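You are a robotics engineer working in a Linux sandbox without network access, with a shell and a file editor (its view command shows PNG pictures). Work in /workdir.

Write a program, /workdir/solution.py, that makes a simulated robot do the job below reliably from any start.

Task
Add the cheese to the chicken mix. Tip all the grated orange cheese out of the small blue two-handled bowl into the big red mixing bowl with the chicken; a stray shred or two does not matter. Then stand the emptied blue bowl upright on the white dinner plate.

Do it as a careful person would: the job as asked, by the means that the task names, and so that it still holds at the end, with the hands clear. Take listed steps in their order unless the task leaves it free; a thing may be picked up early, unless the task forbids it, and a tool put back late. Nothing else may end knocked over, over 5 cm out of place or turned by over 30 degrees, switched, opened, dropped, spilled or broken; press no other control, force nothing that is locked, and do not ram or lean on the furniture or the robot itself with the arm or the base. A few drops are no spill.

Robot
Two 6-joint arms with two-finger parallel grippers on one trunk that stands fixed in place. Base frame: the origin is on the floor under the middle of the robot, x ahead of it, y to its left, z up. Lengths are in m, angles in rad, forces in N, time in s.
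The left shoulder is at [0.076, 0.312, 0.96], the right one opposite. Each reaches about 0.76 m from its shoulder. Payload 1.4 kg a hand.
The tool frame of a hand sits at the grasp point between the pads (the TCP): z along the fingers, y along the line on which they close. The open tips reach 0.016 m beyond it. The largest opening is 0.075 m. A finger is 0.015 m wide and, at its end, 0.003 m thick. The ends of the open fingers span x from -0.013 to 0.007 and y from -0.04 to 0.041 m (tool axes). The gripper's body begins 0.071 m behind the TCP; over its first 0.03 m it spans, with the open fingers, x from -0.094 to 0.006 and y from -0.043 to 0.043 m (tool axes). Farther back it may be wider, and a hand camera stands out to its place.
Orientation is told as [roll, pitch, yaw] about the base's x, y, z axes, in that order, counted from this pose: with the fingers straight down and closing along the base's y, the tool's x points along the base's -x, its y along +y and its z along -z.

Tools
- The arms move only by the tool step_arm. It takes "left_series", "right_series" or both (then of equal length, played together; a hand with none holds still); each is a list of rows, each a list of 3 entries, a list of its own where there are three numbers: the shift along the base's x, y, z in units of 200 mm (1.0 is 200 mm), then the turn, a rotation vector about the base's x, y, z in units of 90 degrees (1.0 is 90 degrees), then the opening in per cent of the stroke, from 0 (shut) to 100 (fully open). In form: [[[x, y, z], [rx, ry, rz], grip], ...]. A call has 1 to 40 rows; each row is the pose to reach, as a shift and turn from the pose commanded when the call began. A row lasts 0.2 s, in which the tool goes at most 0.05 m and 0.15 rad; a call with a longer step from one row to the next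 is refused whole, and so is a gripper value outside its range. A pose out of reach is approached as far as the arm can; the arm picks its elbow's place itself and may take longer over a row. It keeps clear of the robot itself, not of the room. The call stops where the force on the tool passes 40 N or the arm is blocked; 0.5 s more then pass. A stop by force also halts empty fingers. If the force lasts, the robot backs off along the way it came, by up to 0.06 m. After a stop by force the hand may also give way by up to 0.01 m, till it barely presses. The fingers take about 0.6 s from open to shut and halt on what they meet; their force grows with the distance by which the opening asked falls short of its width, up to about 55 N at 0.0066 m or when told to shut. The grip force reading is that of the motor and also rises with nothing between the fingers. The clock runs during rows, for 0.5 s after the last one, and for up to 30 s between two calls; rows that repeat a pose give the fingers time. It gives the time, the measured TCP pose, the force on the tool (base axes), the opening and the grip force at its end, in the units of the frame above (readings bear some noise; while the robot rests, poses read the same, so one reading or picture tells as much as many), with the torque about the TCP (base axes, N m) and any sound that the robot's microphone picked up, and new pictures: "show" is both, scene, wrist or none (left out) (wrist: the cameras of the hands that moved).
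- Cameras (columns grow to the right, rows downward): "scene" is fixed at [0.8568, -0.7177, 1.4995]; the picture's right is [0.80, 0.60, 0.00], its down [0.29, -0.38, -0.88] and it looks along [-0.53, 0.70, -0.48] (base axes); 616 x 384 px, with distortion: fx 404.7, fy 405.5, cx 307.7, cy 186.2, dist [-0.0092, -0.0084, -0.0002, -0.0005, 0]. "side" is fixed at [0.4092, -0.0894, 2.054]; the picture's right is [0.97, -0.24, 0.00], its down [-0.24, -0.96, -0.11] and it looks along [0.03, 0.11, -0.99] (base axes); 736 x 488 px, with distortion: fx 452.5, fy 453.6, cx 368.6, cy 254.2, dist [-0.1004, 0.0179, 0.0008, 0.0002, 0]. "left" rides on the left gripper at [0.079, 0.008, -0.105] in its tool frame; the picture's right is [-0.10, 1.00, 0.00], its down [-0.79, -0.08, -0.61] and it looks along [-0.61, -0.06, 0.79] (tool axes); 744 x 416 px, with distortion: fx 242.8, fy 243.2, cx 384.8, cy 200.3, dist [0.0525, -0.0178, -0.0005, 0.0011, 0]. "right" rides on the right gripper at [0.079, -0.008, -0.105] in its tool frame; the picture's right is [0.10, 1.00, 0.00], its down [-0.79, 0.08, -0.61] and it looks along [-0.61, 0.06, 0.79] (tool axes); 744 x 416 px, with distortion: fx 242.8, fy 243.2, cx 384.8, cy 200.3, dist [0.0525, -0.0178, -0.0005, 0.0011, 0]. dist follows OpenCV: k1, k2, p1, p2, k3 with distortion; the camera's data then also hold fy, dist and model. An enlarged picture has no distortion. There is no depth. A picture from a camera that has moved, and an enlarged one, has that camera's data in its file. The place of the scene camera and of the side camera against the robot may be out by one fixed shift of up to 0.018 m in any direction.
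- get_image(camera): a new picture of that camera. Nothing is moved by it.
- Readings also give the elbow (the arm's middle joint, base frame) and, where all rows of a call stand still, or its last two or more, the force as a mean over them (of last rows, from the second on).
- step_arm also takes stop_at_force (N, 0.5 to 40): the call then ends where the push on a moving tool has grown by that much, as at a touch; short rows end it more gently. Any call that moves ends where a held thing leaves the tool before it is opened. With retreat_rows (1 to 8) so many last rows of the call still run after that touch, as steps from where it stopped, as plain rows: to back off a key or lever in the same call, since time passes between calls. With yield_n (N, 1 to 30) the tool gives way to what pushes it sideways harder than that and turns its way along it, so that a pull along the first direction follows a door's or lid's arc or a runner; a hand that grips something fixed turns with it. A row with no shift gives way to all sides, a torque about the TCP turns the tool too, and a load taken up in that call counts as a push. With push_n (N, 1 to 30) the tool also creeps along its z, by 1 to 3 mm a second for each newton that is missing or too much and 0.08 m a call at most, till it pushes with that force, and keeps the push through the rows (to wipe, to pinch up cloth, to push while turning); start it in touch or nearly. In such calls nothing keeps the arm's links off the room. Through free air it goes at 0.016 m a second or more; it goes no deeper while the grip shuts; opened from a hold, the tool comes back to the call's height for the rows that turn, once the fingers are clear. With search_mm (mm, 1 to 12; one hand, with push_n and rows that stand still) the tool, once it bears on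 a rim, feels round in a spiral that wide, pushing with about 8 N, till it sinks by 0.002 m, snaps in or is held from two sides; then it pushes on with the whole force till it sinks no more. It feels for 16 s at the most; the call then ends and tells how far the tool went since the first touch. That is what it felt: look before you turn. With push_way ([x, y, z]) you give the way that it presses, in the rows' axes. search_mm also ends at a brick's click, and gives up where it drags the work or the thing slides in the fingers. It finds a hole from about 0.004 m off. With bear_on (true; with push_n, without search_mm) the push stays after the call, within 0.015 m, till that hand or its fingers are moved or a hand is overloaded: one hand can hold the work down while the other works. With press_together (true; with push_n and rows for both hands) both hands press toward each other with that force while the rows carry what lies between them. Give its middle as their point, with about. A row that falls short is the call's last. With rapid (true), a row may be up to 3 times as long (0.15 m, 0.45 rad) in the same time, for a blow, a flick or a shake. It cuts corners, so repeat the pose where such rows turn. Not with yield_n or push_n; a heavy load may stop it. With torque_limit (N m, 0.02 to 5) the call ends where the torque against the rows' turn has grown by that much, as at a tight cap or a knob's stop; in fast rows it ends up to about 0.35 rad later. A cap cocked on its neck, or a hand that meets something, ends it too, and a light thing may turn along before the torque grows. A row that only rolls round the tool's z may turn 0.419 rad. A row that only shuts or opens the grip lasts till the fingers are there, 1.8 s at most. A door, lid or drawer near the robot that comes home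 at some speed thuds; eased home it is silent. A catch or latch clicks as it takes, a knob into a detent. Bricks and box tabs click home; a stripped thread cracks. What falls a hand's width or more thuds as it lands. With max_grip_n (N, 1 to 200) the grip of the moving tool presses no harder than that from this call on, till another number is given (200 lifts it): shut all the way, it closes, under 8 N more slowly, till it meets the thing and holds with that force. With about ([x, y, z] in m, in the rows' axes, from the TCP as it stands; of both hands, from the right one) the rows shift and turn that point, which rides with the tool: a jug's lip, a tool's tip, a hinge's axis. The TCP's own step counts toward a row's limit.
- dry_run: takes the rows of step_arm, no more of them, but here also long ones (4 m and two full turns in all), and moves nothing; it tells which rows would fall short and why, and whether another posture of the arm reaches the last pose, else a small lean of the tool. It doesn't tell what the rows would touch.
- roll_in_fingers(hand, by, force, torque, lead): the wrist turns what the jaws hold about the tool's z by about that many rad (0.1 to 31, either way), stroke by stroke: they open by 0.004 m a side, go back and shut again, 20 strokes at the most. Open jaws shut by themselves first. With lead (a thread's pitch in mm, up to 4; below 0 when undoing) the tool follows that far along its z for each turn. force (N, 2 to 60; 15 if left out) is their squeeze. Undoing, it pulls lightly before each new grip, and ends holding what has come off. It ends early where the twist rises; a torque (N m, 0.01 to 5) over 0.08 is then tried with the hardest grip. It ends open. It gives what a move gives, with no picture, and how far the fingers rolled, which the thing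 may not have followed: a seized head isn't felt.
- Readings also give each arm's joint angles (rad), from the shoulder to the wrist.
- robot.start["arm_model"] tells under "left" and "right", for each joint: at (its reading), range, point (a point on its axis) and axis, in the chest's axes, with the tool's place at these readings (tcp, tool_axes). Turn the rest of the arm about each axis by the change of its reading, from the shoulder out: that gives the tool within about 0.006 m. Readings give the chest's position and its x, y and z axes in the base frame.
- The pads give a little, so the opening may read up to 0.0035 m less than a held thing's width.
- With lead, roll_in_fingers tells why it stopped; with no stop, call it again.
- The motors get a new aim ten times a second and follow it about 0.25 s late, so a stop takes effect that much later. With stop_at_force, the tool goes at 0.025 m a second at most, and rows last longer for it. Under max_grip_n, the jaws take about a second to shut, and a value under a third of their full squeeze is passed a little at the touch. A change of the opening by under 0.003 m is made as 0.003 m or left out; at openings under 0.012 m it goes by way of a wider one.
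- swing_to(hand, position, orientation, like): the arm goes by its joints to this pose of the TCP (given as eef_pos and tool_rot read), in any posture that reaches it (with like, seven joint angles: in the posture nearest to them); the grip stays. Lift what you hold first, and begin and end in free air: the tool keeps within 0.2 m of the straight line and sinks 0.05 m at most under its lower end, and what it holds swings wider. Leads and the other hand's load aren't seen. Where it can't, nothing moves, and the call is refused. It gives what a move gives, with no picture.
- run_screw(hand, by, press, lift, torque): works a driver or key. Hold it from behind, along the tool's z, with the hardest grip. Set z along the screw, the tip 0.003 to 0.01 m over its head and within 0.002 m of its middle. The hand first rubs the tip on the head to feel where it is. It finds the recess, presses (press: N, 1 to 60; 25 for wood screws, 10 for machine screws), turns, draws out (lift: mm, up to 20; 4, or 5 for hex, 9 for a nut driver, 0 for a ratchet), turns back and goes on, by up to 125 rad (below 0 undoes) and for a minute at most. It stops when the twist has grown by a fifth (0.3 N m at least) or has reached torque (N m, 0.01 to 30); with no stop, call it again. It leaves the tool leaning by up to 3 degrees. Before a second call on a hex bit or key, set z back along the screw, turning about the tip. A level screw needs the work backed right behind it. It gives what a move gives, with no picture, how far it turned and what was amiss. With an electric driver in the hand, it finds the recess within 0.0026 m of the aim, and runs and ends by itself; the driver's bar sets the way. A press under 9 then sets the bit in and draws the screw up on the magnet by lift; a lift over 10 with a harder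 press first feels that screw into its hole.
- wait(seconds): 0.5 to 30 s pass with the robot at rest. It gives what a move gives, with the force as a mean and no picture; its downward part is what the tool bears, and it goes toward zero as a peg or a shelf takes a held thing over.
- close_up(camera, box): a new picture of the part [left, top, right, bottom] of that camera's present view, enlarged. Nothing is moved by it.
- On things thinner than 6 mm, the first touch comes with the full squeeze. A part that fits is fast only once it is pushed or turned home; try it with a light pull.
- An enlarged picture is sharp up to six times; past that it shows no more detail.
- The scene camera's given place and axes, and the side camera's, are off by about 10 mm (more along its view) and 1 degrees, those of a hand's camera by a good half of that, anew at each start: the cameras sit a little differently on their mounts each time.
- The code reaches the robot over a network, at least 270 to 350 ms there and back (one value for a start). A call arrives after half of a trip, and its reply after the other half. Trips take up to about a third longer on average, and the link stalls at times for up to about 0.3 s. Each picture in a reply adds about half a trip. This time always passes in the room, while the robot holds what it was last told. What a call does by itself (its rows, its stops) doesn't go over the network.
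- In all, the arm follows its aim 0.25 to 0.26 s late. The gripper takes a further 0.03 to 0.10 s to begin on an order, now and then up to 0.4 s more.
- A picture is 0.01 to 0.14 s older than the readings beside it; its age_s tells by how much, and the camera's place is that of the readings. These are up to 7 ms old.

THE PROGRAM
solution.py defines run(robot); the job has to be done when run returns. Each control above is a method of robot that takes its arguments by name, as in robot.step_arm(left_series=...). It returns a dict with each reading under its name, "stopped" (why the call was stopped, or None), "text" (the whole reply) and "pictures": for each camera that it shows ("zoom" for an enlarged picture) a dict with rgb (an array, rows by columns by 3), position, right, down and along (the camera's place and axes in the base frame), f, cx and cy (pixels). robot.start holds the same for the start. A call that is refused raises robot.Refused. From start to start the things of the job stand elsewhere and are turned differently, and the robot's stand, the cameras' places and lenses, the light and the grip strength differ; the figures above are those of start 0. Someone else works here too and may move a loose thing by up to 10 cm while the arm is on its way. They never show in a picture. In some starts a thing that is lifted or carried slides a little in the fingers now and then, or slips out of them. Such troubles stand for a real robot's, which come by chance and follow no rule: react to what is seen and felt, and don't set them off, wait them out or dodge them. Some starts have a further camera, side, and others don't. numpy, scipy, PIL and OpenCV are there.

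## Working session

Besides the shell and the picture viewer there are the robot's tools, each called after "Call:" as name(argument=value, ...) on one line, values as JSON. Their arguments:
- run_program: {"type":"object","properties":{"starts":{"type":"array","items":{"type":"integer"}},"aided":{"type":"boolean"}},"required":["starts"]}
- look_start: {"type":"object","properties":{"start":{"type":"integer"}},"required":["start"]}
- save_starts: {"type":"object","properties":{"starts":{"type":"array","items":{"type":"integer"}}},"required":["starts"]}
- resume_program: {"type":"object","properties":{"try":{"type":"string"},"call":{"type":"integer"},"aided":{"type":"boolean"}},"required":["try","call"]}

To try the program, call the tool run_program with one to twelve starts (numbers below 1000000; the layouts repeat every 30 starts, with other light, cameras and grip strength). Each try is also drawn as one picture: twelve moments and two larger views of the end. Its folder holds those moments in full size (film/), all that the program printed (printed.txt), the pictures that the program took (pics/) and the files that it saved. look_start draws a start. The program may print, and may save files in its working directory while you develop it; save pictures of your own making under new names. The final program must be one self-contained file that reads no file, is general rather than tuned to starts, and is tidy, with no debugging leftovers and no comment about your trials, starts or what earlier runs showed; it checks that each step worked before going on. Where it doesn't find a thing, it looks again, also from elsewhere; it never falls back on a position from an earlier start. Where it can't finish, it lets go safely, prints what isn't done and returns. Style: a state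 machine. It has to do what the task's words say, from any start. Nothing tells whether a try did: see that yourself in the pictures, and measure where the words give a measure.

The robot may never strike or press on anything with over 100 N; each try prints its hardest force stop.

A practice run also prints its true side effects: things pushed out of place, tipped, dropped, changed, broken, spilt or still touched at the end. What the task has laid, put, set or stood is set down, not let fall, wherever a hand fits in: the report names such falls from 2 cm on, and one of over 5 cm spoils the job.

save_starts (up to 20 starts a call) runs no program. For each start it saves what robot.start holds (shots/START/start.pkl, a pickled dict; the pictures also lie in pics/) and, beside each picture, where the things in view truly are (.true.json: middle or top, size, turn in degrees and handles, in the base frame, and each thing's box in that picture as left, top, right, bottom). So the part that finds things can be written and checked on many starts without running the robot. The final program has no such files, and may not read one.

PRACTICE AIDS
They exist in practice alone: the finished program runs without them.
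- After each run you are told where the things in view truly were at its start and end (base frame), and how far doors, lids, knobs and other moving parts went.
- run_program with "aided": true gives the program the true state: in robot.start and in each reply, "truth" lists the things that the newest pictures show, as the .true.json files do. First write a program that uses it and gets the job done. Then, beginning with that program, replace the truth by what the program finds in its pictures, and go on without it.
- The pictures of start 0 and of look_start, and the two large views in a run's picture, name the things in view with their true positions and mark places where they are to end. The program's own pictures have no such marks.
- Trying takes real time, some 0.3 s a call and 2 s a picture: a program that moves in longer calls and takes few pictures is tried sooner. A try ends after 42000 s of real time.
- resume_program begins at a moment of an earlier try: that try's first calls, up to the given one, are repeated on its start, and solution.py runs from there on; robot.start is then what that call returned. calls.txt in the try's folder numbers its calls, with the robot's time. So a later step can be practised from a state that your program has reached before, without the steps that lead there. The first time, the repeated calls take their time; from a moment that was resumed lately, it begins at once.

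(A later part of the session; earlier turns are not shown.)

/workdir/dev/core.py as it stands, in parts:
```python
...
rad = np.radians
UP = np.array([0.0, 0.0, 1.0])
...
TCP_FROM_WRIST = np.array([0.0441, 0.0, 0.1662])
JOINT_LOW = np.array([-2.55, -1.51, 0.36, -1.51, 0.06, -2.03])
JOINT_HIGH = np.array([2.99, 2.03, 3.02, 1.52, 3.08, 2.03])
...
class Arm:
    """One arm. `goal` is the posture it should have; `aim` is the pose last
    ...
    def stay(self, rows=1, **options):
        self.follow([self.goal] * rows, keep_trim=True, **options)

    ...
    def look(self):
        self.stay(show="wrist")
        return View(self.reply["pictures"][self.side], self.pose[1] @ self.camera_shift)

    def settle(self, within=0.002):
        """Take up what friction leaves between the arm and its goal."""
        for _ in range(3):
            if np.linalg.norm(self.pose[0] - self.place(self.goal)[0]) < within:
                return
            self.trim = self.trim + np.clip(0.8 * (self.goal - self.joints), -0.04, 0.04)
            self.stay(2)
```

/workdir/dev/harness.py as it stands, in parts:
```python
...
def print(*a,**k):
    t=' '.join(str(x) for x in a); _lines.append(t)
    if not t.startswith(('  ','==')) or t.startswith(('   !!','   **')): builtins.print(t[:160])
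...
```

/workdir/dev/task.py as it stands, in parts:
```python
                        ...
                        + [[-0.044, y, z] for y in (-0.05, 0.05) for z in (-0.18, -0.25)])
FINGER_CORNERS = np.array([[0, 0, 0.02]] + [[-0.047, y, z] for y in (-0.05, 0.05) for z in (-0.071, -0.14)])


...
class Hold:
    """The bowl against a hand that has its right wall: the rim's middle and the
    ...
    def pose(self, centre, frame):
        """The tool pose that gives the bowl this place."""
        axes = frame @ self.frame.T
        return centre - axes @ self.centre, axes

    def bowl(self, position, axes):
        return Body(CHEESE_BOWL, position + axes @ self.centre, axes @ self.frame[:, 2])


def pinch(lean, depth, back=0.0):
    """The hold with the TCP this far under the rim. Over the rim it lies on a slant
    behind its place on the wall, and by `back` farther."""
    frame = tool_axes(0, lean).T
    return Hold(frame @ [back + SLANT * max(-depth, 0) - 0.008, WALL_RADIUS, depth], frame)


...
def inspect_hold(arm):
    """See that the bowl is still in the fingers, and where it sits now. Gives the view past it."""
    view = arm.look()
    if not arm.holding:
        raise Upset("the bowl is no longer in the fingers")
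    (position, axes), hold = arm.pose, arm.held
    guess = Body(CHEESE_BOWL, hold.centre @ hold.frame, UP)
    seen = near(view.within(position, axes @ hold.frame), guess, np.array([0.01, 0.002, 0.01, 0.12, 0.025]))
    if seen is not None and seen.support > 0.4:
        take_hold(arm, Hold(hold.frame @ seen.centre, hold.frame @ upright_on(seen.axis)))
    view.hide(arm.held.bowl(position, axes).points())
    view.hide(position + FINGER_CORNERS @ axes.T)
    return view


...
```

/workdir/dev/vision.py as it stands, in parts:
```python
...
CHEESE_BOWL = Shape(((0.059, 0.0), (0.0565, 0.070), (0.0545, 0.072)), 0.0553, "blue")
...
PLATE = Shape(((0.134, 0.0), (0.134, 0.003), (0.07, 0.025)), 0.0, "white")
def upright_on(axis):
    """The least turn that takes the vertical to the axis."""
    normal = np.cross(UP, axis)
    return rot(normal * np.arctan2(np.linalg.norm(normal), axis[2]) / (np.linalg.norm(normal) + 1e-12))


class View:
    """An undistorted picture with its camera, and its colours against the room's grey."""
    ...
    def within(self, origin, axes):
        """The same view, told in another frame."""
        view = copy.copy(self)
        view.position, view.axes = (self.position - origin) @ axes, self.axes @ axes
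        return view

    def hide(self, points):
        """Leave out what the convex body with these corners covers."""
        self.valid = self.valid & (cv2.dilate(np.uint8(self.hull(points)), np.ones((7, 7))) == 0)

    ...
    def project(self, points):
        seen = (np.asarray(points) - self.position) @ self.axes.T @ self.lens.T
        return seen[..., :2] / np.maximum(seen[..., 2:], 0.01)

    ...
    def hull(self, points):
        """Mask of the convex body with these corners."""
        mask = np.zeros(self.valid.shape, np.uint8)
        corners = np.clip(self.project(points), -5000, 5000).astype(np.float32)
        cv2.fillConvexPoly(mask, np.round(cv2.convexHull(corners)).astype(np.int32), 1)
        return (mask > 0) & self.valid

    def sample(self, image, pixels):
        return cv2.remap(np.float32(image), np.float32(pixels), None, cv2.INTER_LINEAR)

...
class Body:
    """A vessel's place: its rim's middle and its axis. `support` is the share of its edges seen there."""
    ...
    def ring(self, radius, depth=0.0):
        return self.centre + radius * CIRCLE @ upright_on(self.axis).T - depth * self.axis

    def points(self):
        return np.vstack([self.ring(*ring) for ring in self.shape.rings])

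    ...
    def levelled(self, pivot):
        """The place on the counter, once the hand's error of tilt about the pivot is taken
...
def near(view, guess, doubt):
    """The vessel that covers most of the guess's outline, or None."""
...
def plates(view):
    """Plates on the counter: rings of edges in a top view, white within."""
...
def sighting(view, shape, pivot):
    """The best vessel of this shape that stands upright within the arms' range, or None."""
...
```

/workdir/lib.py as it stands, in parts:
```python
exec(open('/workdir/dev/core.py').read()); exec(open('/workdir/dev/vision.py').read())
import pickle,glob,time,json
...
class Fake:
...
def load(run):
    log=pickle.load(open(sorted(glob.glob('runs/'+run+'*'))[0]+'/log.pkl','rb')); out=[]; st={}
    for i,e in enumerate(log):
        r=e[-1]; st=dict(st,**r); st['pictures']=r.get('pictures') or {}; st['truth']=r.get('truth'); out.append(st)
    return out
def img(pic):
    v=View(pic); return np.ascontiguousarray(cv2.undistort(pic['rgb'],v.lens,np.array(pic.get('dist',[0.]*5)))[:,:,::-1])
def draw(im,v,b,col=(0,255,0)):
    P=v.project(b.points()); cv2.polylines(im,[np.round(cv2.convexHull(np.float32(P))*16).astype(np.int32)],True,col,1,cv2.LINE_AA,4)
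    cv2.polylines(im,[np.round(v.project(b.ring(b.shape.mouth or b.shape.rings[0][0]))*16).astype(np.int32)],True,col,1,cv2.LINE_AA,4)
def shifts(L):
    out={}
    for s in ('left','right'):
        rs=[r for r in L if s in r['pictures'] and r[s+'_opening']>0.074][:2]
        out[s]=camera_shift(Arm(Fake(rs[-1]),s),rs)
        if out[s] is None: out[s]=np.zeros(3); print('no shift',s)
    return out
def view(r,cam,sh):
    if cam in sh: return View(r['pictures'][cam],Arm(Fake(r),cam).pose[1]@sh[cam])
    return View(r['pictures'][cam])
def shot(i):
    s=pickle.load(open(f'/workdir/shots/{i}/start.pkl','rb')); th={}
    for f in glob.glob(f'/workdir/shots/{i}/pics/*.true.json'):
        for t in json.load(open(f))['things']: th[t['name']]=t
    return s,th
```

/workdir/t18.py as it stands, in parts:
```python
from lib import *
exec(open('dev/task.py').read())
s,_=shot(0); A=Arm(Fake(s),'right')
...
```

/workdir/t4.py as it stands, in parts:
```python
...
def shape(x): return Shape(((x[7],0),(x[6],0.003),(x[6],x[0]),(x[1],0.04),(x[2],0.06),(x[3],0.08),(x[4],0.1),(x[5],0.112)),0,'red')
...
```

```bash
cd /workdir; cut -c1-170 runs/020_start13/detail.txt | sed -n '/withdraw/,$p' | head -75; echo; cut -c1-170 runs/020_start12/detail.txt | sed -n '/pour/,/hand_over/p'; grep -h "cheese_in\|righting" runs/020_*/detail.txt; python gap2.py 020 | cut -c1-150 | tail
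```

```text
== 67 withdraw t 141
   67 aim_at white at [518 222 936] ax [ 3. -2.] sup 0.85 err [-2  2  2] stand [521 220 992] [ 0.98 -0.17 -0.05]
   71 let_go r W 1.1 miss [-2 -1 -1]
== 74 carry_on t 158
   75 inspect_hold l c [-6 52 31] depth 31 lean 49 side 1 open 10.6 W 3.7/4.2 err [20  0 -8] tilt 28
== 75 seek_plate t 159
   77 inspect_hold l c [ 3 55 28] depth 28 lean 38 side 1 open 7.5 W 4.1/4.2 err [ 13   8 -10] tilt 17
   77 sighting None
   79 inspect_hold l c [ 3 55 29] depth 29 lean 37 side 1 open 7.5 W 4.1/4.2 err [10  5 -8] tilt 8
   79 sighting None
   81 inspect_hold l c [ 3 55 28] depth 28 lean 38 side 1 open 7.5 W 4.4/4.2 err [15 10 -9] tilt 7
   81 sighting None
   82 sighting None
   84 sighting None
   86 sighting white at [515 239 942] ax [ 3. -2.] sup 0.84 err [-6 20  7]
   86 locate white at [522 235 934] ax [ 3. -2.] sup 0.84 err [ 1 15  0]
   86 aim_at white at [522 235 934] ax [ 3. -2.] sup 0.84 err [ 1 15  0] stand [524 233 990] [ 0.99 -0.14 -0.05]
== 86 place t 186
   88 inspect_hold l c [ 3 55 28] depth 28 lean 38 side 1 open 7.5 W 4.0/4.2 err [15  9 -9] tilt 4
   88 aim_at white at [518 234 925] ax [ 5. -4.] sup 0.91 err [-3 15 -9] stand [522 230 981] [ 0.91 -0.39 -0.1 ]
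   92 let_go l W -0.1 miss [-1  0  2]
== 94 check t 204
   96 sighting blue at [492 199 943] ax [ 5. -2.] sup 0.83 err [-15 -28 -45]
   96 locate blue at [507 194 967] ax [ 5. -2.] sup 0.83 err [  0 -33 -21]
   96 sighting None
== 96 find t 208
   98 sighting red at [ 562  -75 1000] ax [ 5. -0.] sup 0.89 err [-13   6 -21]
   98 locate red at [ 569  -75 1019] ax [ 5. -0.] sup 0.89 err [-5  6 -3]
   99 sighting red at [ 506 -110  973] ax [ 7. -3.] sup 0.85 err [-71 -27 -48]
   100 sighting blue at [493 240 975] ax [ 5. -0.] sup 0.87 err [-13  12 -13]
   100 locate blue at [502 239 984] ax [ 5. -0.] sup 0.87 err [-4 11 -3]
== 100 pick t 214
   100 easiest_grip (array([-8., 45.]), 'az -8', 'handles 170', 162.0)
   102 sighting blue at [512 228 961] ax [ 4. -5.] sup 0.82 err [  6   4 -26]
   102 easiest_grip (array([-20.,  45.]), 'az -10', 'handles 170', 162.0)
   107 sight_bowl l blue at [516 233 976] ax [ 5. -5.] sup 0.74 err [ 10   8 -12] miss [0 0 0]
   110 sight_bowl l blue at [515 233 976] ax [ 5. -5.] sup 0.80 err [  8   8 -12] miss [ 0 -1 -2]
   113 sight_bowl l blue at [519 234 977] ax [ 5. -5.] sup 0.73 err [ 13   9 -11] miss [ 0  0 -2]
   117 inspect_hold l c [-3 54 31] depth 31 lean 44 side 1 open 9.3 W -0.3/0.0 err [ 17   6 -10] tilt 0
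== 118 carry_on t 250
   119 inspect_hold l c [-1 53 33] depth 33 lean 39 side 0 open 7.0 W 3.9/4.1 err [14  4 -7] tilt 2
== 119 seek_plate t 251
   121 inspect_hold l c [-1 53 34] depth 34 lean 39 side 0 open 7.0 W 4.2/4.1 err [11  6 -7] tilt 6
   121 sighting white at [457 222 910] ax [ 1. -5.] sup 0.82 err [-63   3 -24]
   121 aim_at white at [463 205 921] ax [ 1. -5.] sup 0.82 err [-58 -14 -14] stand [464 200 976] [ 0.92 -0.39 -0.06]
== 121 place t 256
   123 inspect_hold l c [ 3 55 30] depth 30 lean 33 side 0 open 5.4 W 4.7/4.1 err [17  6 -9] tilt 8
== 123 seek_plate t 262
   125 inspect_hold l c [ 4 55 31] depth 31 lean 33 side 0 open 5.4 W 3.7/4.1 err [13  9 -9] tilt 7
   125 sighting white at [474 226 909] ax [ 3. -2.] sup 0.83 err [-47   6 -25]
   125 aim_at white at [486 218 918] ax [ 3. -2.] sup 0.83 err [-35  -2 -17] stand [489 216 974] [ 0.9  -0.44 -0.07]
== 125 place t 266
   127 inspect_hold l c [ 3 55 30] depth 30 lean 33 side 0 open 5.4 W 4.7/4.1 err [ 15   4 -10] tilt 1
   127 aim_at white at [522 222 923] ax [ 2. -3.] sup 0.73 err [  2   3 -11] stand [525 219 979] [ 0.96  0.27 -0.03]
   131 let_go l W -1.6 miss [ 0  0 11]
== 133 check t 288
   135 sighting blue at [500 177 942] ax [ 6. -2.] sup 0.84 err [-17 -30 -46]
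   135 locate blue at [516 171 968] ax [ 6. -2.] sup 0.84 err [ -2 -36 -20]
   135 sighting None
== 135 find t 292
   136 sighting red at [ 563  -74 1000] ax [ 4. -1.] sup 0.89 err [-11   7 -22]
   136 locate red at [ 570  -74 1018] ax [ 4. -1.] sup 0.89 err [-4  6 -4]
   137 sighting red at [ 505 -109  974] ax [ 7. -3.] sup 0.85 err [-71 -26 -48]
   138 sighting blue at [512 230 970] ax [ 5. -0.] sup 0.89 err [ -5  22 -18]
   138 locate blue at [521 230 982] ax [ 5. -0.] sup 0.89 err [ 4 22 -6]
== 138 pick t 296
   138 easiest_grip (array([-9., 45.]), 'az -9', 'handles 10', 10.0)
   140 sighting blue at [522 207 960] ax [ 5. -4.] sup 0.81 err [  5   1 -27]
   140 easiest_grip (array([-12.,  45.]), 'az -12', 'handles 10', 10.0)
   146 sight_bowl l blue at [531 214 976] ax [ 5. -5.] sup 0.71 err [ 14   9 -12] miss [ 0  0 -1]
   149 sight_bowl l blue at [526 218 977] ax [ 5. -5.] sup 0.81 err [  8  13 -11] miss [ 0 -1  0]
   152 sight_bowl l blue at [529 215 978] ax [ 5. -5.] sup 0.75 err [ 12  10 -10] miss [0 0 0]
   156 inspect_hold l c [-4 55 30] depth 30 lean 45 side 1 open 8.3 W -0.9/0.0 err [14  9 -9] tilt 1
== 157 carry_on t 334
   158 inspect_hold l c [-3 53 30] depth 30 lean 41 side 3 open 7.7 W 3.7/4.1 err [13  8 -6] tilt 4

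== 28 pour t 53
   29 sighting red at [ 683   -4 1017] ax [2. 3.] sup 0.56 err [ 11 -28  -5]
   29 mixing_bowl_moved (False, 'red at [ 657   54 1018] ax [0. 0.] sup 0.66 err [-14  34  -4]')
   31 inspect_hold r c [-3 54 29] depth 29 lean 42 side 2 open 7.2 W 6.2/5.8 err [ 1  0 -1] tilt 3
   32 sighting red at [ 682   -3 1017] ax [2. 3.] sup 0.58 err [ 10 -26  -4]
   32 mixing_bowl_moved (False, 'red at [ 657   54 1018] ax [0. 0.] sup 0.66 err [-14  34  -4]')
   32 righting 138 short [0.065, 0.015, 0.0]
== 33 carry_on t 70
   34 inspect_hold r c [-1 56 29] depth 29 lean 35 side 1 open 6.1 W 4.9/4.2 err [ 3 -2 -2] tilt 12
== 34 inspect t 72
   38 cheese_in 0.00012797722301115334
== 39 carry_on t 85
   40 inspect_hold r c [-1 56 29] depth 29 lean 31 side 0 open 5.4 W 4.9/4.2 err [ 6 -2  0] tilt 75
== 40 pour t 86
   41 sighting red at [ 685   -3 1016] ax [3. 4.] sup 0.58 err [ 12 -26  -6]
   41 mixing_bowl_moved (False, 'red at [ 657   54 1018] ax [0. 0.] sup 0.66 err [-14  34  -4]')
   43 inspect_hold r c [ 1 56 27] depth 27 lean 32 side 0 open 5.4 W 3.8/4.2 err [ 2  0 -3] tilt 1
   44 sighting red at [ 686   -3 1015] ax [3. 4.] sup 0.59 err [ 13 -27  -6]
   44 mixing_bowl_moved (False, 'red at [ 657   54 1018] ax [0. 0.] sup 0.66 err [-14  34  -4]')
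   44 righting 138 short [0.1, 0.035, 0.0]
== 45 carry_on t 106
   46 inspect_hold r c [ 6 57 30] depth 30 lean 21 side -1 open 5.0 W 6.0/4.2 err [ 2  0 -2] tilt 18
== 46 set_back t 107
   48 inspect_hold r c [ 4 57 21] depth 21 lean 24 side -0 open 4.7 W 3.7/4.2 err [ 0  1 -2] tilt 3
   54 let_go r W -1.1 miss [ 1 -1  5]
== 57 find t 132
   58 sighting red at [ 657   52 1008] ax [1. 0.] sup 0.86 err [-13  31 -14]
   58 locate red at [ 659   53 1018] ax [1. 0.] sup 0.86 err [-12  32  -4]
   59 sighting red at [ 680    1 1019] ax [3. 3.] sup 0.59 err [  8 -22  -3]
   60 sighting blue at [ 555 -242  969] ax [1. 2.] sup 0.67 err [ 14  19 -13]
   60 locate blue at [ 558 -239  977] ax [1. 2.] sup 0.67 err [17 22 -5]
== 60 pick t 136
   60 easiest_grip (array([37., 45.]), 'az 7', 'handles 60', 57.0)
   62 sighting blue at [ 542 -256  979] ax [-2. -0.] sup 0.76 err [ 3  6 -3]
   62 easiest_grip (array([35., 45.]), 'az 5', 'handles 60', 57.0)
pick: the bowl is not where it was
== 68 recover t 148
   68 let_go r W 0.5 miss [1 0 0]
== 71 find t 156
   72 sighting red at [ 652   49 1012] ax [1. 1.] sup 0.87 err [-19  28 -10]
   72 locate red at [ 653   51 1022] ax [1. 1.] sup 0.87 err [-18  29   0]
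   73 sighting red at [ 678    2 1021] ax [2. 2.] sup 0.58 err [  6 -21  -1]
   74 sighting blue at [ 591 -329  971] ax [1. 2.] sup 0.66 err [ 19  17 -11]
   74 locate blue at [ 594 -324  978] ax [1. 2.] sup 0.66 err [23 21 -4]
== 74 pick t 160
   74 easiest_grip (array([37., 52.]), 'az -3', 'handles 60', 57.0)
   76 sighting blue at [ 572 -342  978] ax [-1.  0.] sup 0.76 err [ 2  5 -4]
   76 easiest_grip (array([35., 45.]), 'az -5', 'handles 60', 57.0)
   82 sight_bowl r blue at [ 572 -347  980] ax [-2.  2.] sup 0.77 err [ 2 -1 -2] miss [0 0 1]
   86 sight_bowl r blue at [ 571 -347  980] ax [-2.  2.] sup 0.73 err [ 1 -1 -2] miss [ 0  1 -1]
   90 inspect_hold r c [-9 52 33] depth 33 lean 44 side 2 open 10.1 W -0.7/0.0 err [ 2 -1  0] tilt 0
== 91 carry_on t 194
   92 inspect_hold r c [-8 54 33] depth 33 lean 45 side 2 open 10.1 W 3.1/3.8 err [0 0 0] tilt 6
== 92 inspect t 195
   96 cheese_in 0.0
== 97 carry_on t 208
   98 inspect_hold r c [-3 55 33] depth 33 lean 37 side 1 open 6.5 W 4.5/3.8 err [ 5 -1  0] tilt 75
== 98 hand_over t 210
   30 righting 132 short [0.0, 0.0, 0.0]
   36 cheese_in 0.0
   32 righting 138 short [0.065, 0.015, 0.0]
   38 cheese_in 0.00012797722301115334
   44 righting 138 short [0.1, 0.035, 0.0]
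   96 cheese_in 0.0
   39 righting 126 short [0.0, 0.0, 0.0]
   45 cheese_in 0.0
   38 righting 138 short [0.04, 0.0, 0.0]
   44 cheese_in 0.0
   29 righting 134 short [0.0, 0.0, 0.0]
   35 cheese_in 9.62322596114568e-05
   32 righting 138 short [0.09, 0.035, 0.015]
   38 cheese_in 7.745729099347674e-05
  020_start13  37 n19 dt 5.1 gap [-15.  -8. -36.] 39 mm 0.16 rad last step 0 mm 0.00 dq [-0.    0.02  0.04  0.08  0.01 -0.02] F [ -5.  -1. -11.]
  020_start13  38 n 1 dt 1.1 gap [-15.  -8. -36.] 39 mm 0.16 rad last step 0 mm 0.00 dq [-0.    0.02  0.05  0.08  0.01 -0.02] F [ -5.  -2. -10.]
  020_start16  33 n28 dt 6.9 gap [-13.   4. -40.] 43 mm 0.17 rad last step 0 mm 0.00 dq [ 0.    0.04  0.06  0.05 -0.01 -0.03] F [-0.  1. -8.]
```

```bash
cd /workdir; cat mont.py; head -12 runs/020_start13/detail.txt | cut -c1-150; cat > t19.py <<'E'
from lib import *
L=load('020_start13'); sh=shifts(L); ims=[]
for i in (7,77,82,96):
    cam=[c for c in L[i]['pictures']][0]; ims.append(img(L[i]['pictures'][cam]))
    v=view(L[i],cam,sh); ps=plates(v); print(i,cam,[(np.round(p.centre,3),np.round(np.degrees(p.axis[:2])),round(p.support,2)) for p in ps])
    for p in ps: draw(ims[-1],v,p)
cv2.imwrite('view/a.png',np.vstack([np.hstack(ims[:2]),np.hstack(ims[2:])]))
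ims=[]
for run in ('020_start12','020_start3','020_start6'):
    L=load(run)
    z=[r['pictures']['zoom'] for r in L if 'zoom' in r['pictures']][0]
    ims.append(cv2.resize(z['rgb'][:,:,::-1],(420,420)))
cv2.imwrite('view/b.png',np.hstack(ims))
E
python t19.py
```

```text
import pickle,cv2,numpy as np,sys
def mont(ims,cols,w,h):
    rows=(len(ims)+cols-1)//cols
    M=np.zeros((rows*h,cols*w,3),np.uint8)
    for i,im in enumerate(ims):
        M[i//cols*h:(i//cols+1)*h,i%cols*w:(i%cols+1)*w]=cv2.resize(im,(w,h),interpolation=cv2.INTER_AREA)
    return M
if __name__=='__main__':
  for cam in ['scene','side']:
    for k in range(2):
        ims=[]
        for i in range(k*15,k*15+15):
            s=pickle.load(open(f'shots/{i}/start.pkl','rb'))
            if cam in s['pictures']:
                im=s['pictures'][cam]['rgb'][:,:,::-1].copy()
                cv2.putText(im,str(i),(10,40),0,1.3,(0,255,255),3)
                ims.append(im)
        cv2.imwrite(f'view/{cam}{k}.png',mont(ims,4,500,312))
== 0 prepare t 0
   3 camera_shift [-5  4 -1]
   6 camera_shift [-4  0  0]
== 6 find t 12
   7 sighting None
   9 sighting None
   11 sighting None
   12 sighting None
   14 sighting None
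   16 sighting white at [512 226 945] ax [ 3. -2.] sup 0.85 err [-9  7 11]
   16 locate white at [518 222 936] ax [ 3. -2.] sup 0.85 err [-2  2  2]
   18 sighting red at [563 -74 999] ax [ 5. -1.] sup 0.72 err [-12   7 -23]
7 left [(array([0.458, 0.207, 0.907]), array([ 1., -1.]), 0.48), (array([0.781, 0.312, 0.922]), array([ 1., -0.]), 0.7), (array([0.703, 0.318, 0.933]), array([-5.,  2.]), 0.62)]
77 left [(array([0.921, 0.067, 0.934]), array([ 2., -3.]), 0.49), (array([0.657, 0.328, 0.953]), array([-1., -6.]), 0.38), (array([0.605, 0.131, 0.957]), array([-1., -0.]), 0.37)]
82 right [(array([0.806, 0.379, 0.946]), array([-1.,  3.]), 0.74), (array([0.8  , 0.378, 0.948]), array([-0.,  3.]), 0.74), (array([ 0.712, -0.337,  0.942]), array([-0.,  0.]), 0.48)]
96 left [(array([0.457, 0.199, 0.91 ]), array([-0., -4.]), 0.53), (array([0.628, 0.063, 0.941]), array([0., 2.]), 0.4), (array([0.772, 0.322, 0.928]), array([ 1., -2.]), 0.55)]
```

View /workdir/view/a.png

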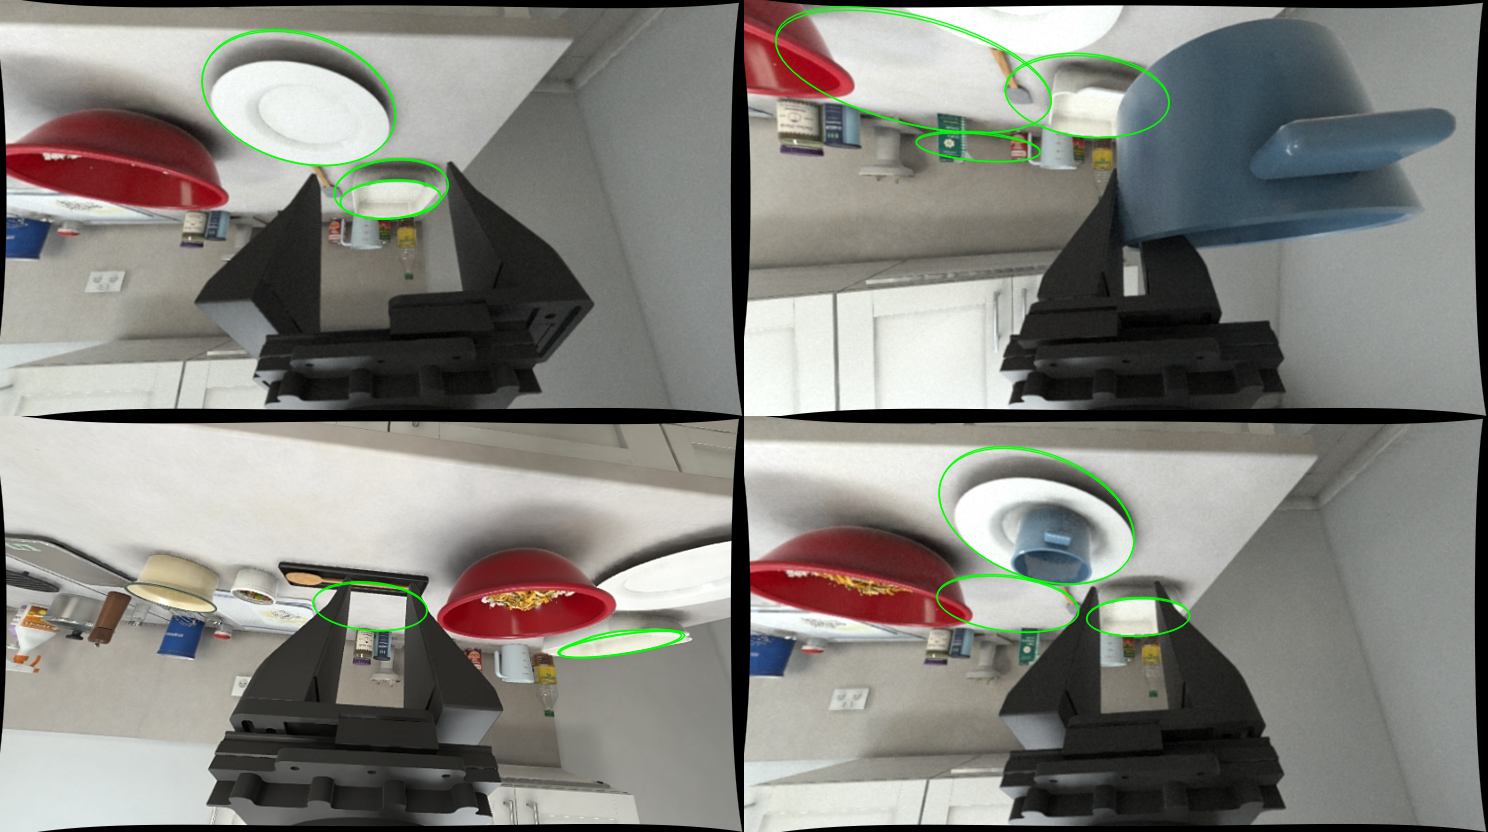

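View /workdir/view/b.png

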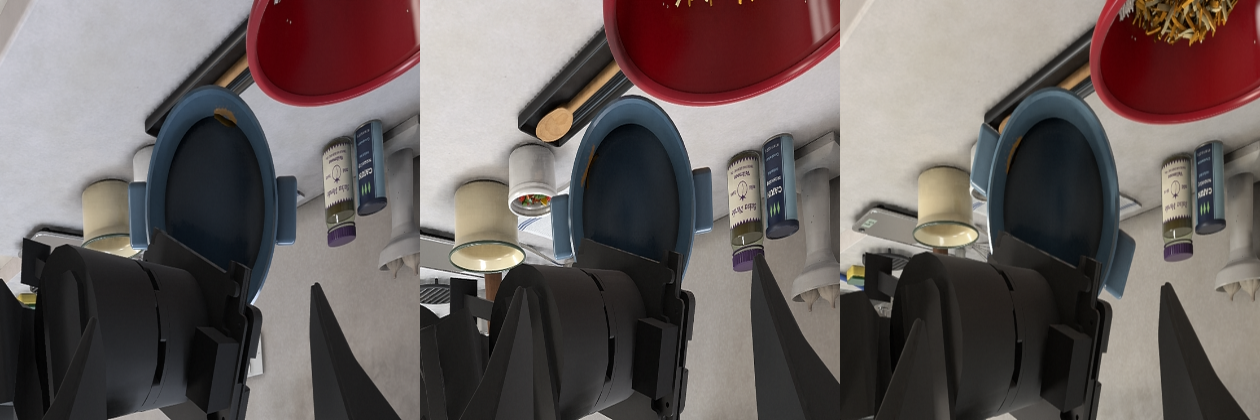

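```bash
cd /workdir; grep -h -A7 "^== .* pour" runs/020_*/detail.txt | grep -v "sighting\|mixing_bowl_moved\|carry_on\|^--" | cut -c1-110; cat > t20.py <<'E'
from lib import *
ims=[]
for run in ('020_start12','020_start3','020_start6'):
    L=load(run)
    z=[r['pictures']['zoom'] for r in L if 'zoom' in r['pictures']][0]; h,w=z['rgb'].shape[:2]; print(h,w)
    im=(255*(z['rgb'][:,:,::-1]/255.)**0.6).astype(np.uint8)
    ims.append(cv2.resize(im[int(h*.18):int(h*.68),int(w*.36):int(w*.68)],(420,380),interpolation=cv2.INTER_CUBIC))
top=np.hstack(ims); ims=[]
for run in ('020_start12','020_start3','020_start13','020_start16'):
    L=load(run); log=pickle.load(open('runs/'+run+'/log.pkl','rb'))
    k=[i for i,e in enumerate(log) if e[1] and e[1].get('rapid')][0]
    ims.append(cv2.resize(img(L[k-2]['pictures']['right']),(630,352)))
cv2.imwrite('view/b.png',np.vstack([top,np.hstack(ims[:2]),np.hstack(ims[2:])]))
E
python t20.py
```

```text
== 26 pour t 49
   29 inspect_hold r c [-6 55 31] depth 31 lean 42 side 2 open 9.0 W 5.7/6.0 err [ 4 11 17] tilt 9
   30 righting 132 short [0.0, 0.0, 0.0]
== 28 pour t 53
   31 inspect_hold r c [-3 54 29] depth 29 lean 42 side 2 open 7.2 W 6.2/5.8 err [ 1  0 -1] tilt 3
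   32 righting 138 short [0.065, 0.015, 0.0]
== 40 pour t 86
   43 inspect_hold r c [ 1 56 27] depth 27 lean 32 side 0 open 5.4 W 3.8/4.2 err [ 2  0 -3] tilt 1
   44 righting 138 short [0.1, 0.035, 0.0]
== 35 pour t 67
   38 inspect_hold r c [ 0 55 26] depth 26 lean 36 side -0 open 5.8 W 6.5/6.5 err [ 4  1 -8] tilt 5
   39 righting 126 short [0.0, 0.0, 0.0]
== 34 pour t 66
   37 inspect_hold r c [-2 53 30] depth 30 lean 43 side 0 open 7.8 W 4.3/6.6 err [4 3 8] tilt 5
   38 righting 138 short [0.04, 0.0, 0.0]
== 25 pour t 45
   28 inspect_hold r c [-2 54 33] depth 33 lean 38 side 1 open 6.7 W 5.4/5.5 err [ 1 15 20] tilt 6
   29 righting 134 short [0.0, 0.0, 0.0]
== 28 pour t 52
   31 inspect_hold r c [ 0 55 29] depth 29 lean 39 side 1 open 6.6 W 4.1/6.1 err [7 4 6] tilt 2
   32 righting 138 short [0.09, 0.035, 0.015]
417 744
417 744
417 744
```

View /workdir/view/b.png

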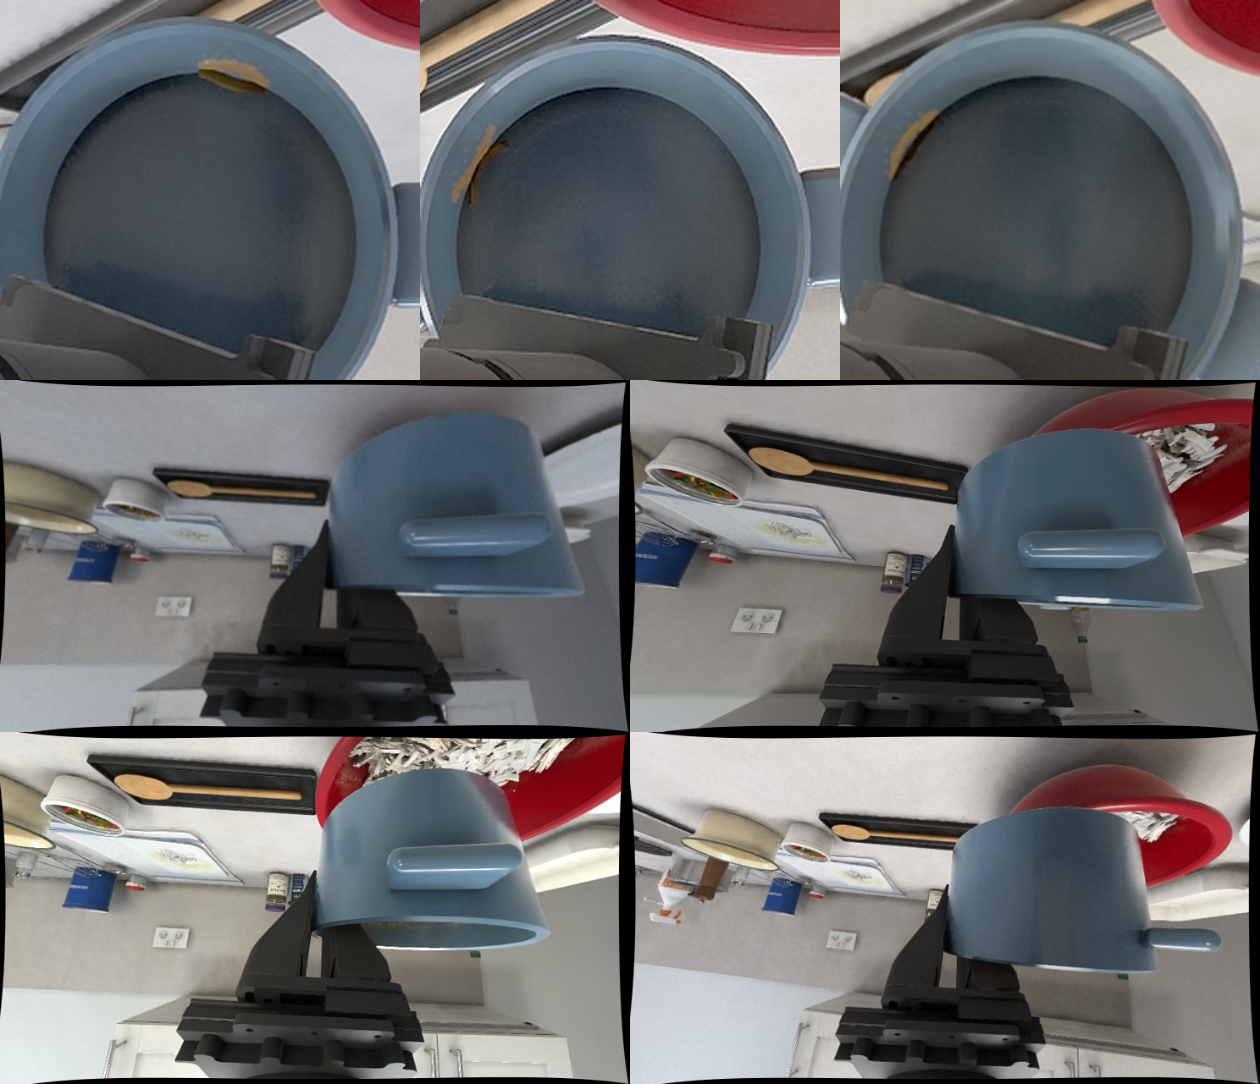

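```bash
cd /workdir; cat > t21.py <<'E'
from lib import *
def fingers(opening):
    out=[]
    for s in (-1,1):
        out.append(np.array([[x,s*(opening/2+y),z] for x,y,z in ((0.006,0,0.016),(0.006,0.003,0.016),(-0.012,0,0.016),(-0.012,0.003,0.016),(0.006,0,-0.071),(-0.06,0,-0.071),(-0.02,0.035,-0.071),(-0.06,0.035,-0.071))]))
    out.append(np.array([[x,y,z] for x in (-0.094,-0.012) for y in (-0.062,0.062) for z in (-0.071,-0.11)]))
    return out
L=load('020_start13'); sh=shifts(L); ims=[]
for i in (7,102,107,77):
    cam=[c for c in L[i]['pictures']][0]; im=img(L[i]['pictures'][cam]); v=view(L[i],cam,sh); A=Arm(Fake(L[i]),cam); p,R=A.pose
    for f in fingers(A.opening):
        cv2.polylines(im,[np.round(cv2.convexHull(np.float32(v.project(p+f@R.T)))).astype(np.int32)],True,(0,255,0),1)
    ims.append(im)
cv2.imwrite('view/a.png',np.vstack([np.hstack(ims[:2]),np.hstack(ims[2:])]))
E
python t21.py
```

```text
(no output)
```

View /workdir/view/a.png

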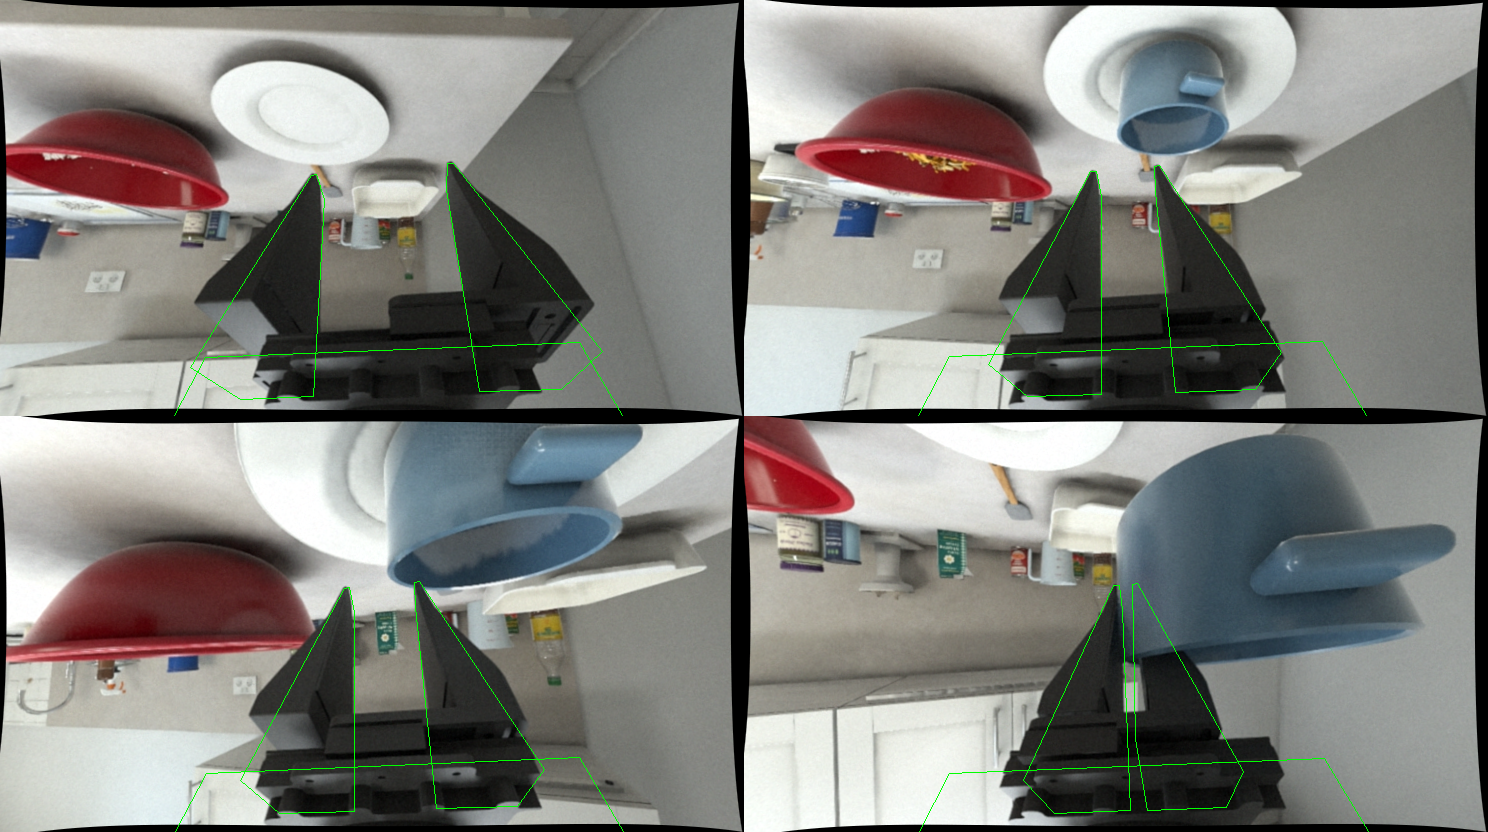

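```bash
cd /workdir; python - <<'E'
def sub(path,pairs):
    s=open(path).read()
    for a,b in pairs:
        assert s.count(a)==1,(path,a,s.count(a))
        s=s.replace(a,b)
    open(path,'w').write(s)
sub('dev/core.py',[
("JOINT_LOW =","FINGER = np.array([[0.006, 0, 0.016], [0.006, 0.003, 0.016], [0.006, 0, -0.071], [-0.01, 0.032, -0.04], [-0.02, 0.04, -0.071]])\nJOINT_LOW ="),
("""        self.stay(show="wrist")
        return View(self.reply["pictures"][self.side], self.pose[1] @ self.camera_shift)
""","""        self.stay(show="wrist")
        view = View(self.reply["pictures"][self.side], self.pose[1] @ self.camera_shift)
        if self.held is None:
            self.hide_fingers(view)
        return view

    def hide_fingers(self, view):
        position, axes = self.pose
        for side in (-1, 1):
            view.hide(position + (FINGER + [0, self.opening / 2, 0]) * [1, side, 1] @ axes.T)
"""),
])
sub('dev/task.py',[
("FINGER_CORNERS = np.array([[0, 0, 0.02]] + [[-0.047, y, z] for y in (-0.05, 0.05) for z in (-0.071, -0.14)])\n",""),
("    view.hide(position + FINGER_CORNERS @ axes.T)\n","    arm.hide_fingers(view)\n"),
])
E
cat > pset.py <<'E'
from lib import *
exec(open('dev/task.py').read())
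import copy
S=[]
for d in sorted(glob.glob('runs/01[789]*'))+sorted(glob.glob('runs/02*')):
    L=load(d[5:]); sh=shifts(L); T={}; seenpose=set()
    for i,r in enumerate(L):
        for t in r['truth'] or []: T[t['name']]=t
        if 'dinner plate' not in T or 'cheese bowl' not in T: continue
        P=Body(PLATE,np.array(T['dinner plate']['centre'])+[0,0,0.0125],UP); B=np.array(T['cheese bowl']['centre'])
        for cam,pic in r['pictures'].items():
            if cam=='zoom' or i==0: continue
            A=Arm(Fake(r),cam); p,R=A.pose
            if cam=='right' and abs(p[0]-0.3)>0.03: continue
            key=(cam,tuple(np.round(p/0.02)),round(B[1],1),A.opening>0.02)
            if key in seenpose or (p[2]<1.09) : continue
            v=view(r,cam,sh); px=v.project(P.ring(0.134))
            if v.sample(v.valid,px[:,None]).mean()<0.3: continue
            if A.opening<0.012:
                hold=pinch(rad(44),0.028); guess=Body(CHEESE_BOWL,hold.centre@hold.frame,UP)
                seen=near(v.within(p,R@hold.frame),guess,np.array([0.01,0.002,0.01,0.15,0.025]))
                if seen is None: continue
                v.hide(Hold(hold.frame@seen.centre,hold.frame@upright_on(seen.axis)).bowl(p,R).points())
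            A.hide_fingers(v); vis=v.sample(v.valid,px[:,None]).mean()
            if vis<0.3: continue
            seenpose.add(key)
            if np.linalg.norm(B[:2]-P.centre[:2])<0.06 and B[2]<0.96: kind='on'; v.hide(sighting(v,CHEESE_BOWL,p).points()) if sighting(v,CHEESE_BOWL,p) else 0
            else: kind='held' if A.opening<0.012 else 'free'
            S.append(dict(name='%s:%d:%s'%(d[5:],i,cam[0]),kind=kind,vis=vis,pic=pic,pos=v.position,valid=np.packbits(v.valid),pivot=p,true=P.centre))
for i in range(30):
    s,th=shot(i)
    for cam in ('scene','side'):
        if cam in s['pictures']:
            v=View(s['pictures'][cam]); S.append(dict(name='shot%d:%s'%(i,cam),kind=cam,vis=1,pic=s['pictures'][cam],pos=v.position,valid=np.packbits(v.valid),pivot=v.position,true=np.array(th['dinner plate']['centre'])+[0,0,0.0125]))
pickle.dump(S,open('pset.pkl','wb')); print(Counter(s['kind'] for s in S))
E
python pset.py; nproc
cat > ptest.py <<'E'
from lib import *
import sys
from multiprocessing import Pool
cv2.setNumThreads(1)
S=pickle.load(open('pset.pkl','rb'))
def getv(s):
    v=View(s['pic']); v.position=s['pos']; v.valid=np.unpackbits(s['valid'])[:v.valid.size].reshape(v.valid.shape)>0; return v
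def one(k):
    s=S[k]; v=getv(s); t=time.time(); b=sighting(v,PLATE,s['pivot']); t=time.time()-t
    v2=getv(s); v2.valid&=~cv2.dilate(np.uint8(v2.hull((b or Body(PLATE,s['true'],UP)).points())),np.ones((25,25))).astype(bool)
    f=sighting(v2,PLATE,s['pivot']) if len(sys.argv)>1 else None
    if b is None: return None,t,f and (f.centre,f.support)
    c=b.levelled(s['pivot']).centre if s['kind'] not in('scene','side') else b.centre
    return (c-s['true'],b.support,b.centre,b.axis),t,f and (f.centre,f.support)
if __name__=='__main__':
    R=Pool(8).map(one,range(len(S))); pickle.dump(R,open('pres.pkl','wb'))
    for kind in ('free','held','on','scene','side'):
        rs=[(s,r) for s,r in zip(S,R) if s['kind']==kind]; ok=[r[0] for s,r in rs if r[0]]
        e=np.array([np.linalg.norm(o[0][:2]) for o in ok])
        print(kind,len(rs),'found',len(ok),'err med %.0f max %.0f'%(1000*np.median(e),1000*e.max()),'sup',np.percentile([o[1] for o in ok],[0,10,50]).round(2),'t %.2f'%np.mean([r[1] for s,r in rs]))
        print('   missed',[(s['name'],round(float(s['vis']),2)) for s,r in rs if not r[0] and s['vis']>0.55][:14])
        print('   bad',[(s['name'],round(float(s['vis']),2),(r[0][0]*1000).round().tolist(),round(r[0][1],2)) for s,r in rs if r[0] and np.linalg.norm(r[0][0][:2])>0.04])
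        print('   false',[(s['name'],r[2][0].round(2).tolist(),round(r[2][1],2)) for s,r in rs if r[2]])
E
time python ptest.py f
```

```text
2Traceback (most recent call last):
  File "/workdir/pset.py", line 13, in <module>
    A=Arm(Fake(r),cam); p,R=A.pose
  File "<string>", line 69, in __init__
  File "<string>", line 79, in pose
KeyError: 'side_tool_rot'
Traceback (most recent call last):
  File "/workdir/ptest.py", line 5, in <module>
    S=pickle.load(open('pset.pkl','rb'))
                  ~~~~^^^^^^^^^^^^^^^^^
FileNotFoundError: [Errno 2] No such file or directory: 'pset.pkl'

real	0m0.388s
user	0m0.496s
sys	0m0.044s
```

```bash
cd /workdir; sed -i "s/if cam=='zoom' or i==0/if cam not in ('left','right') or i==0/" pset.py; sed -i 's/Pool(8)/Pool(2)/' ptest.py; python pset.py; time python ptest.py f
```

```text
Counter({'free': 119, 'held': 39, 'scene': 30, 'side': 30, 'on': 29})
free 119 found 90 err med 7 max 97 sup [0.8  0.84 0.95] t 0.16
   missed [('017_start4:3:r', 0.58), ('018_start1:3:r', 0.58), ('018_start1:15:r', 0.57), ('018_start1:22:r', 0.58), ('019_start1:3:r', 0.58), ('019_start13:3:r', 0.61), ('019_start13:59:r', 0.59), ('019_start16:3:r', 0.69), ('020_start13:3:r', 0.65), ('020_start13:6:l', 0.94), ('020_start13:9:l', 0.96), ('020_start13:11:l', 0.94), ('020_start13:20:l', 0.95), ('020_start13:39:l', 0.95)]
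   bad [('018_start22:3:r', 0.53, [36.0, 28.0, -6.0], 0.92), ('019_start10:3:r', 0.68, [5.0, -46.0, 12.0], 0.85), ('019_start21:3:r', 0.91, [-60.0, -30.0, -6.0], 0.86), ('019_start21:8:r', 0.91, [-63.0, -37.0, -5.0], 0.86), ('020_start12:3:r', 0.71, [-86.0, -45.0, 13.0], 0.86), ('020_start12:58:r', 0.72, [-57.0, -12.0, 5.0], 0.87)]
   false [('018_start1:3:r', [0.78, 0.31, 0.94], 0.82), ('018_start1:15:r', [0.78, 0.31, 0.94], 0.86), ('018_start1:22:r', [0.78, 0.31, 0.94], 0.83), ('019_start1:3:r', [0.78, 0.31, 0.94], 0.82), ('019_start21:3:r', [0.84, 0.34, 0.94], 0.8), ('020_start13:84:r', [0.8, 0.33, 0.93], 0.85), ('020_start13:183:r', [0.8, 0.32, 0.93], 0.87)]
held 39 found 25 err med 7 max 35 sup [0.82 0.9  0.93] t 0.16
   missed [('019_start1:40:r', 0.86), ('019_start2:65:l', 0.68), ('020_start13:77:l', 0.6), ('020_start13:166:l', 0.7), ('020_start13:177:l', 0.61), ('020_start13:220:l', 0.65), ('020_start16:71:l', 0.74)]
   bad []
   false [('020_start16:71:l', [0.65, 0.27, 0.95], 0.85)]
on 29 found 22 err med 6 max 139 sup [0.81 0.92 0.96] t 0.16
   missed [('017_start4:200:r', 0.58), ('019_start9:117:l', 0.75), ('020_start13:96:l', 0.93), ('020_start13:98:r', 0.65), ('020_start13:195:l', 0.93), ('020_start13:197:r', 0.66), ('020_start13:241:r', 0.64)]
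   bad [('017_start4:134:r', 0.58, [-87.0, -109.0, 0.0], 0.81)]
   false []
scene 30 found 23 err med 19 max 41 sup [0.88 0.9  0.94] t 0.13
   missed [('shot0:scene', 1.0), ('shot1:scene', 1.0), ('shot3:scene', 1.0), ('shot6:scene', 1.0), ('shot10:scene', 1.0), ('shot11:scene', 1.0), ('shot16:scene', 1.0)]
   bad [('shot18:scene', 1.0, [37.0, -17.0, 14.0], 0.97)]
   false []
side 30 found 29 err med 19 max 31 sup [0.87 0.9  0.97] t 0.15
   missed [('shot11:side', 1.0)]
   bad []
   false []
real	0m52.895s
user	1m37.707s
sys	0m1.209s
```

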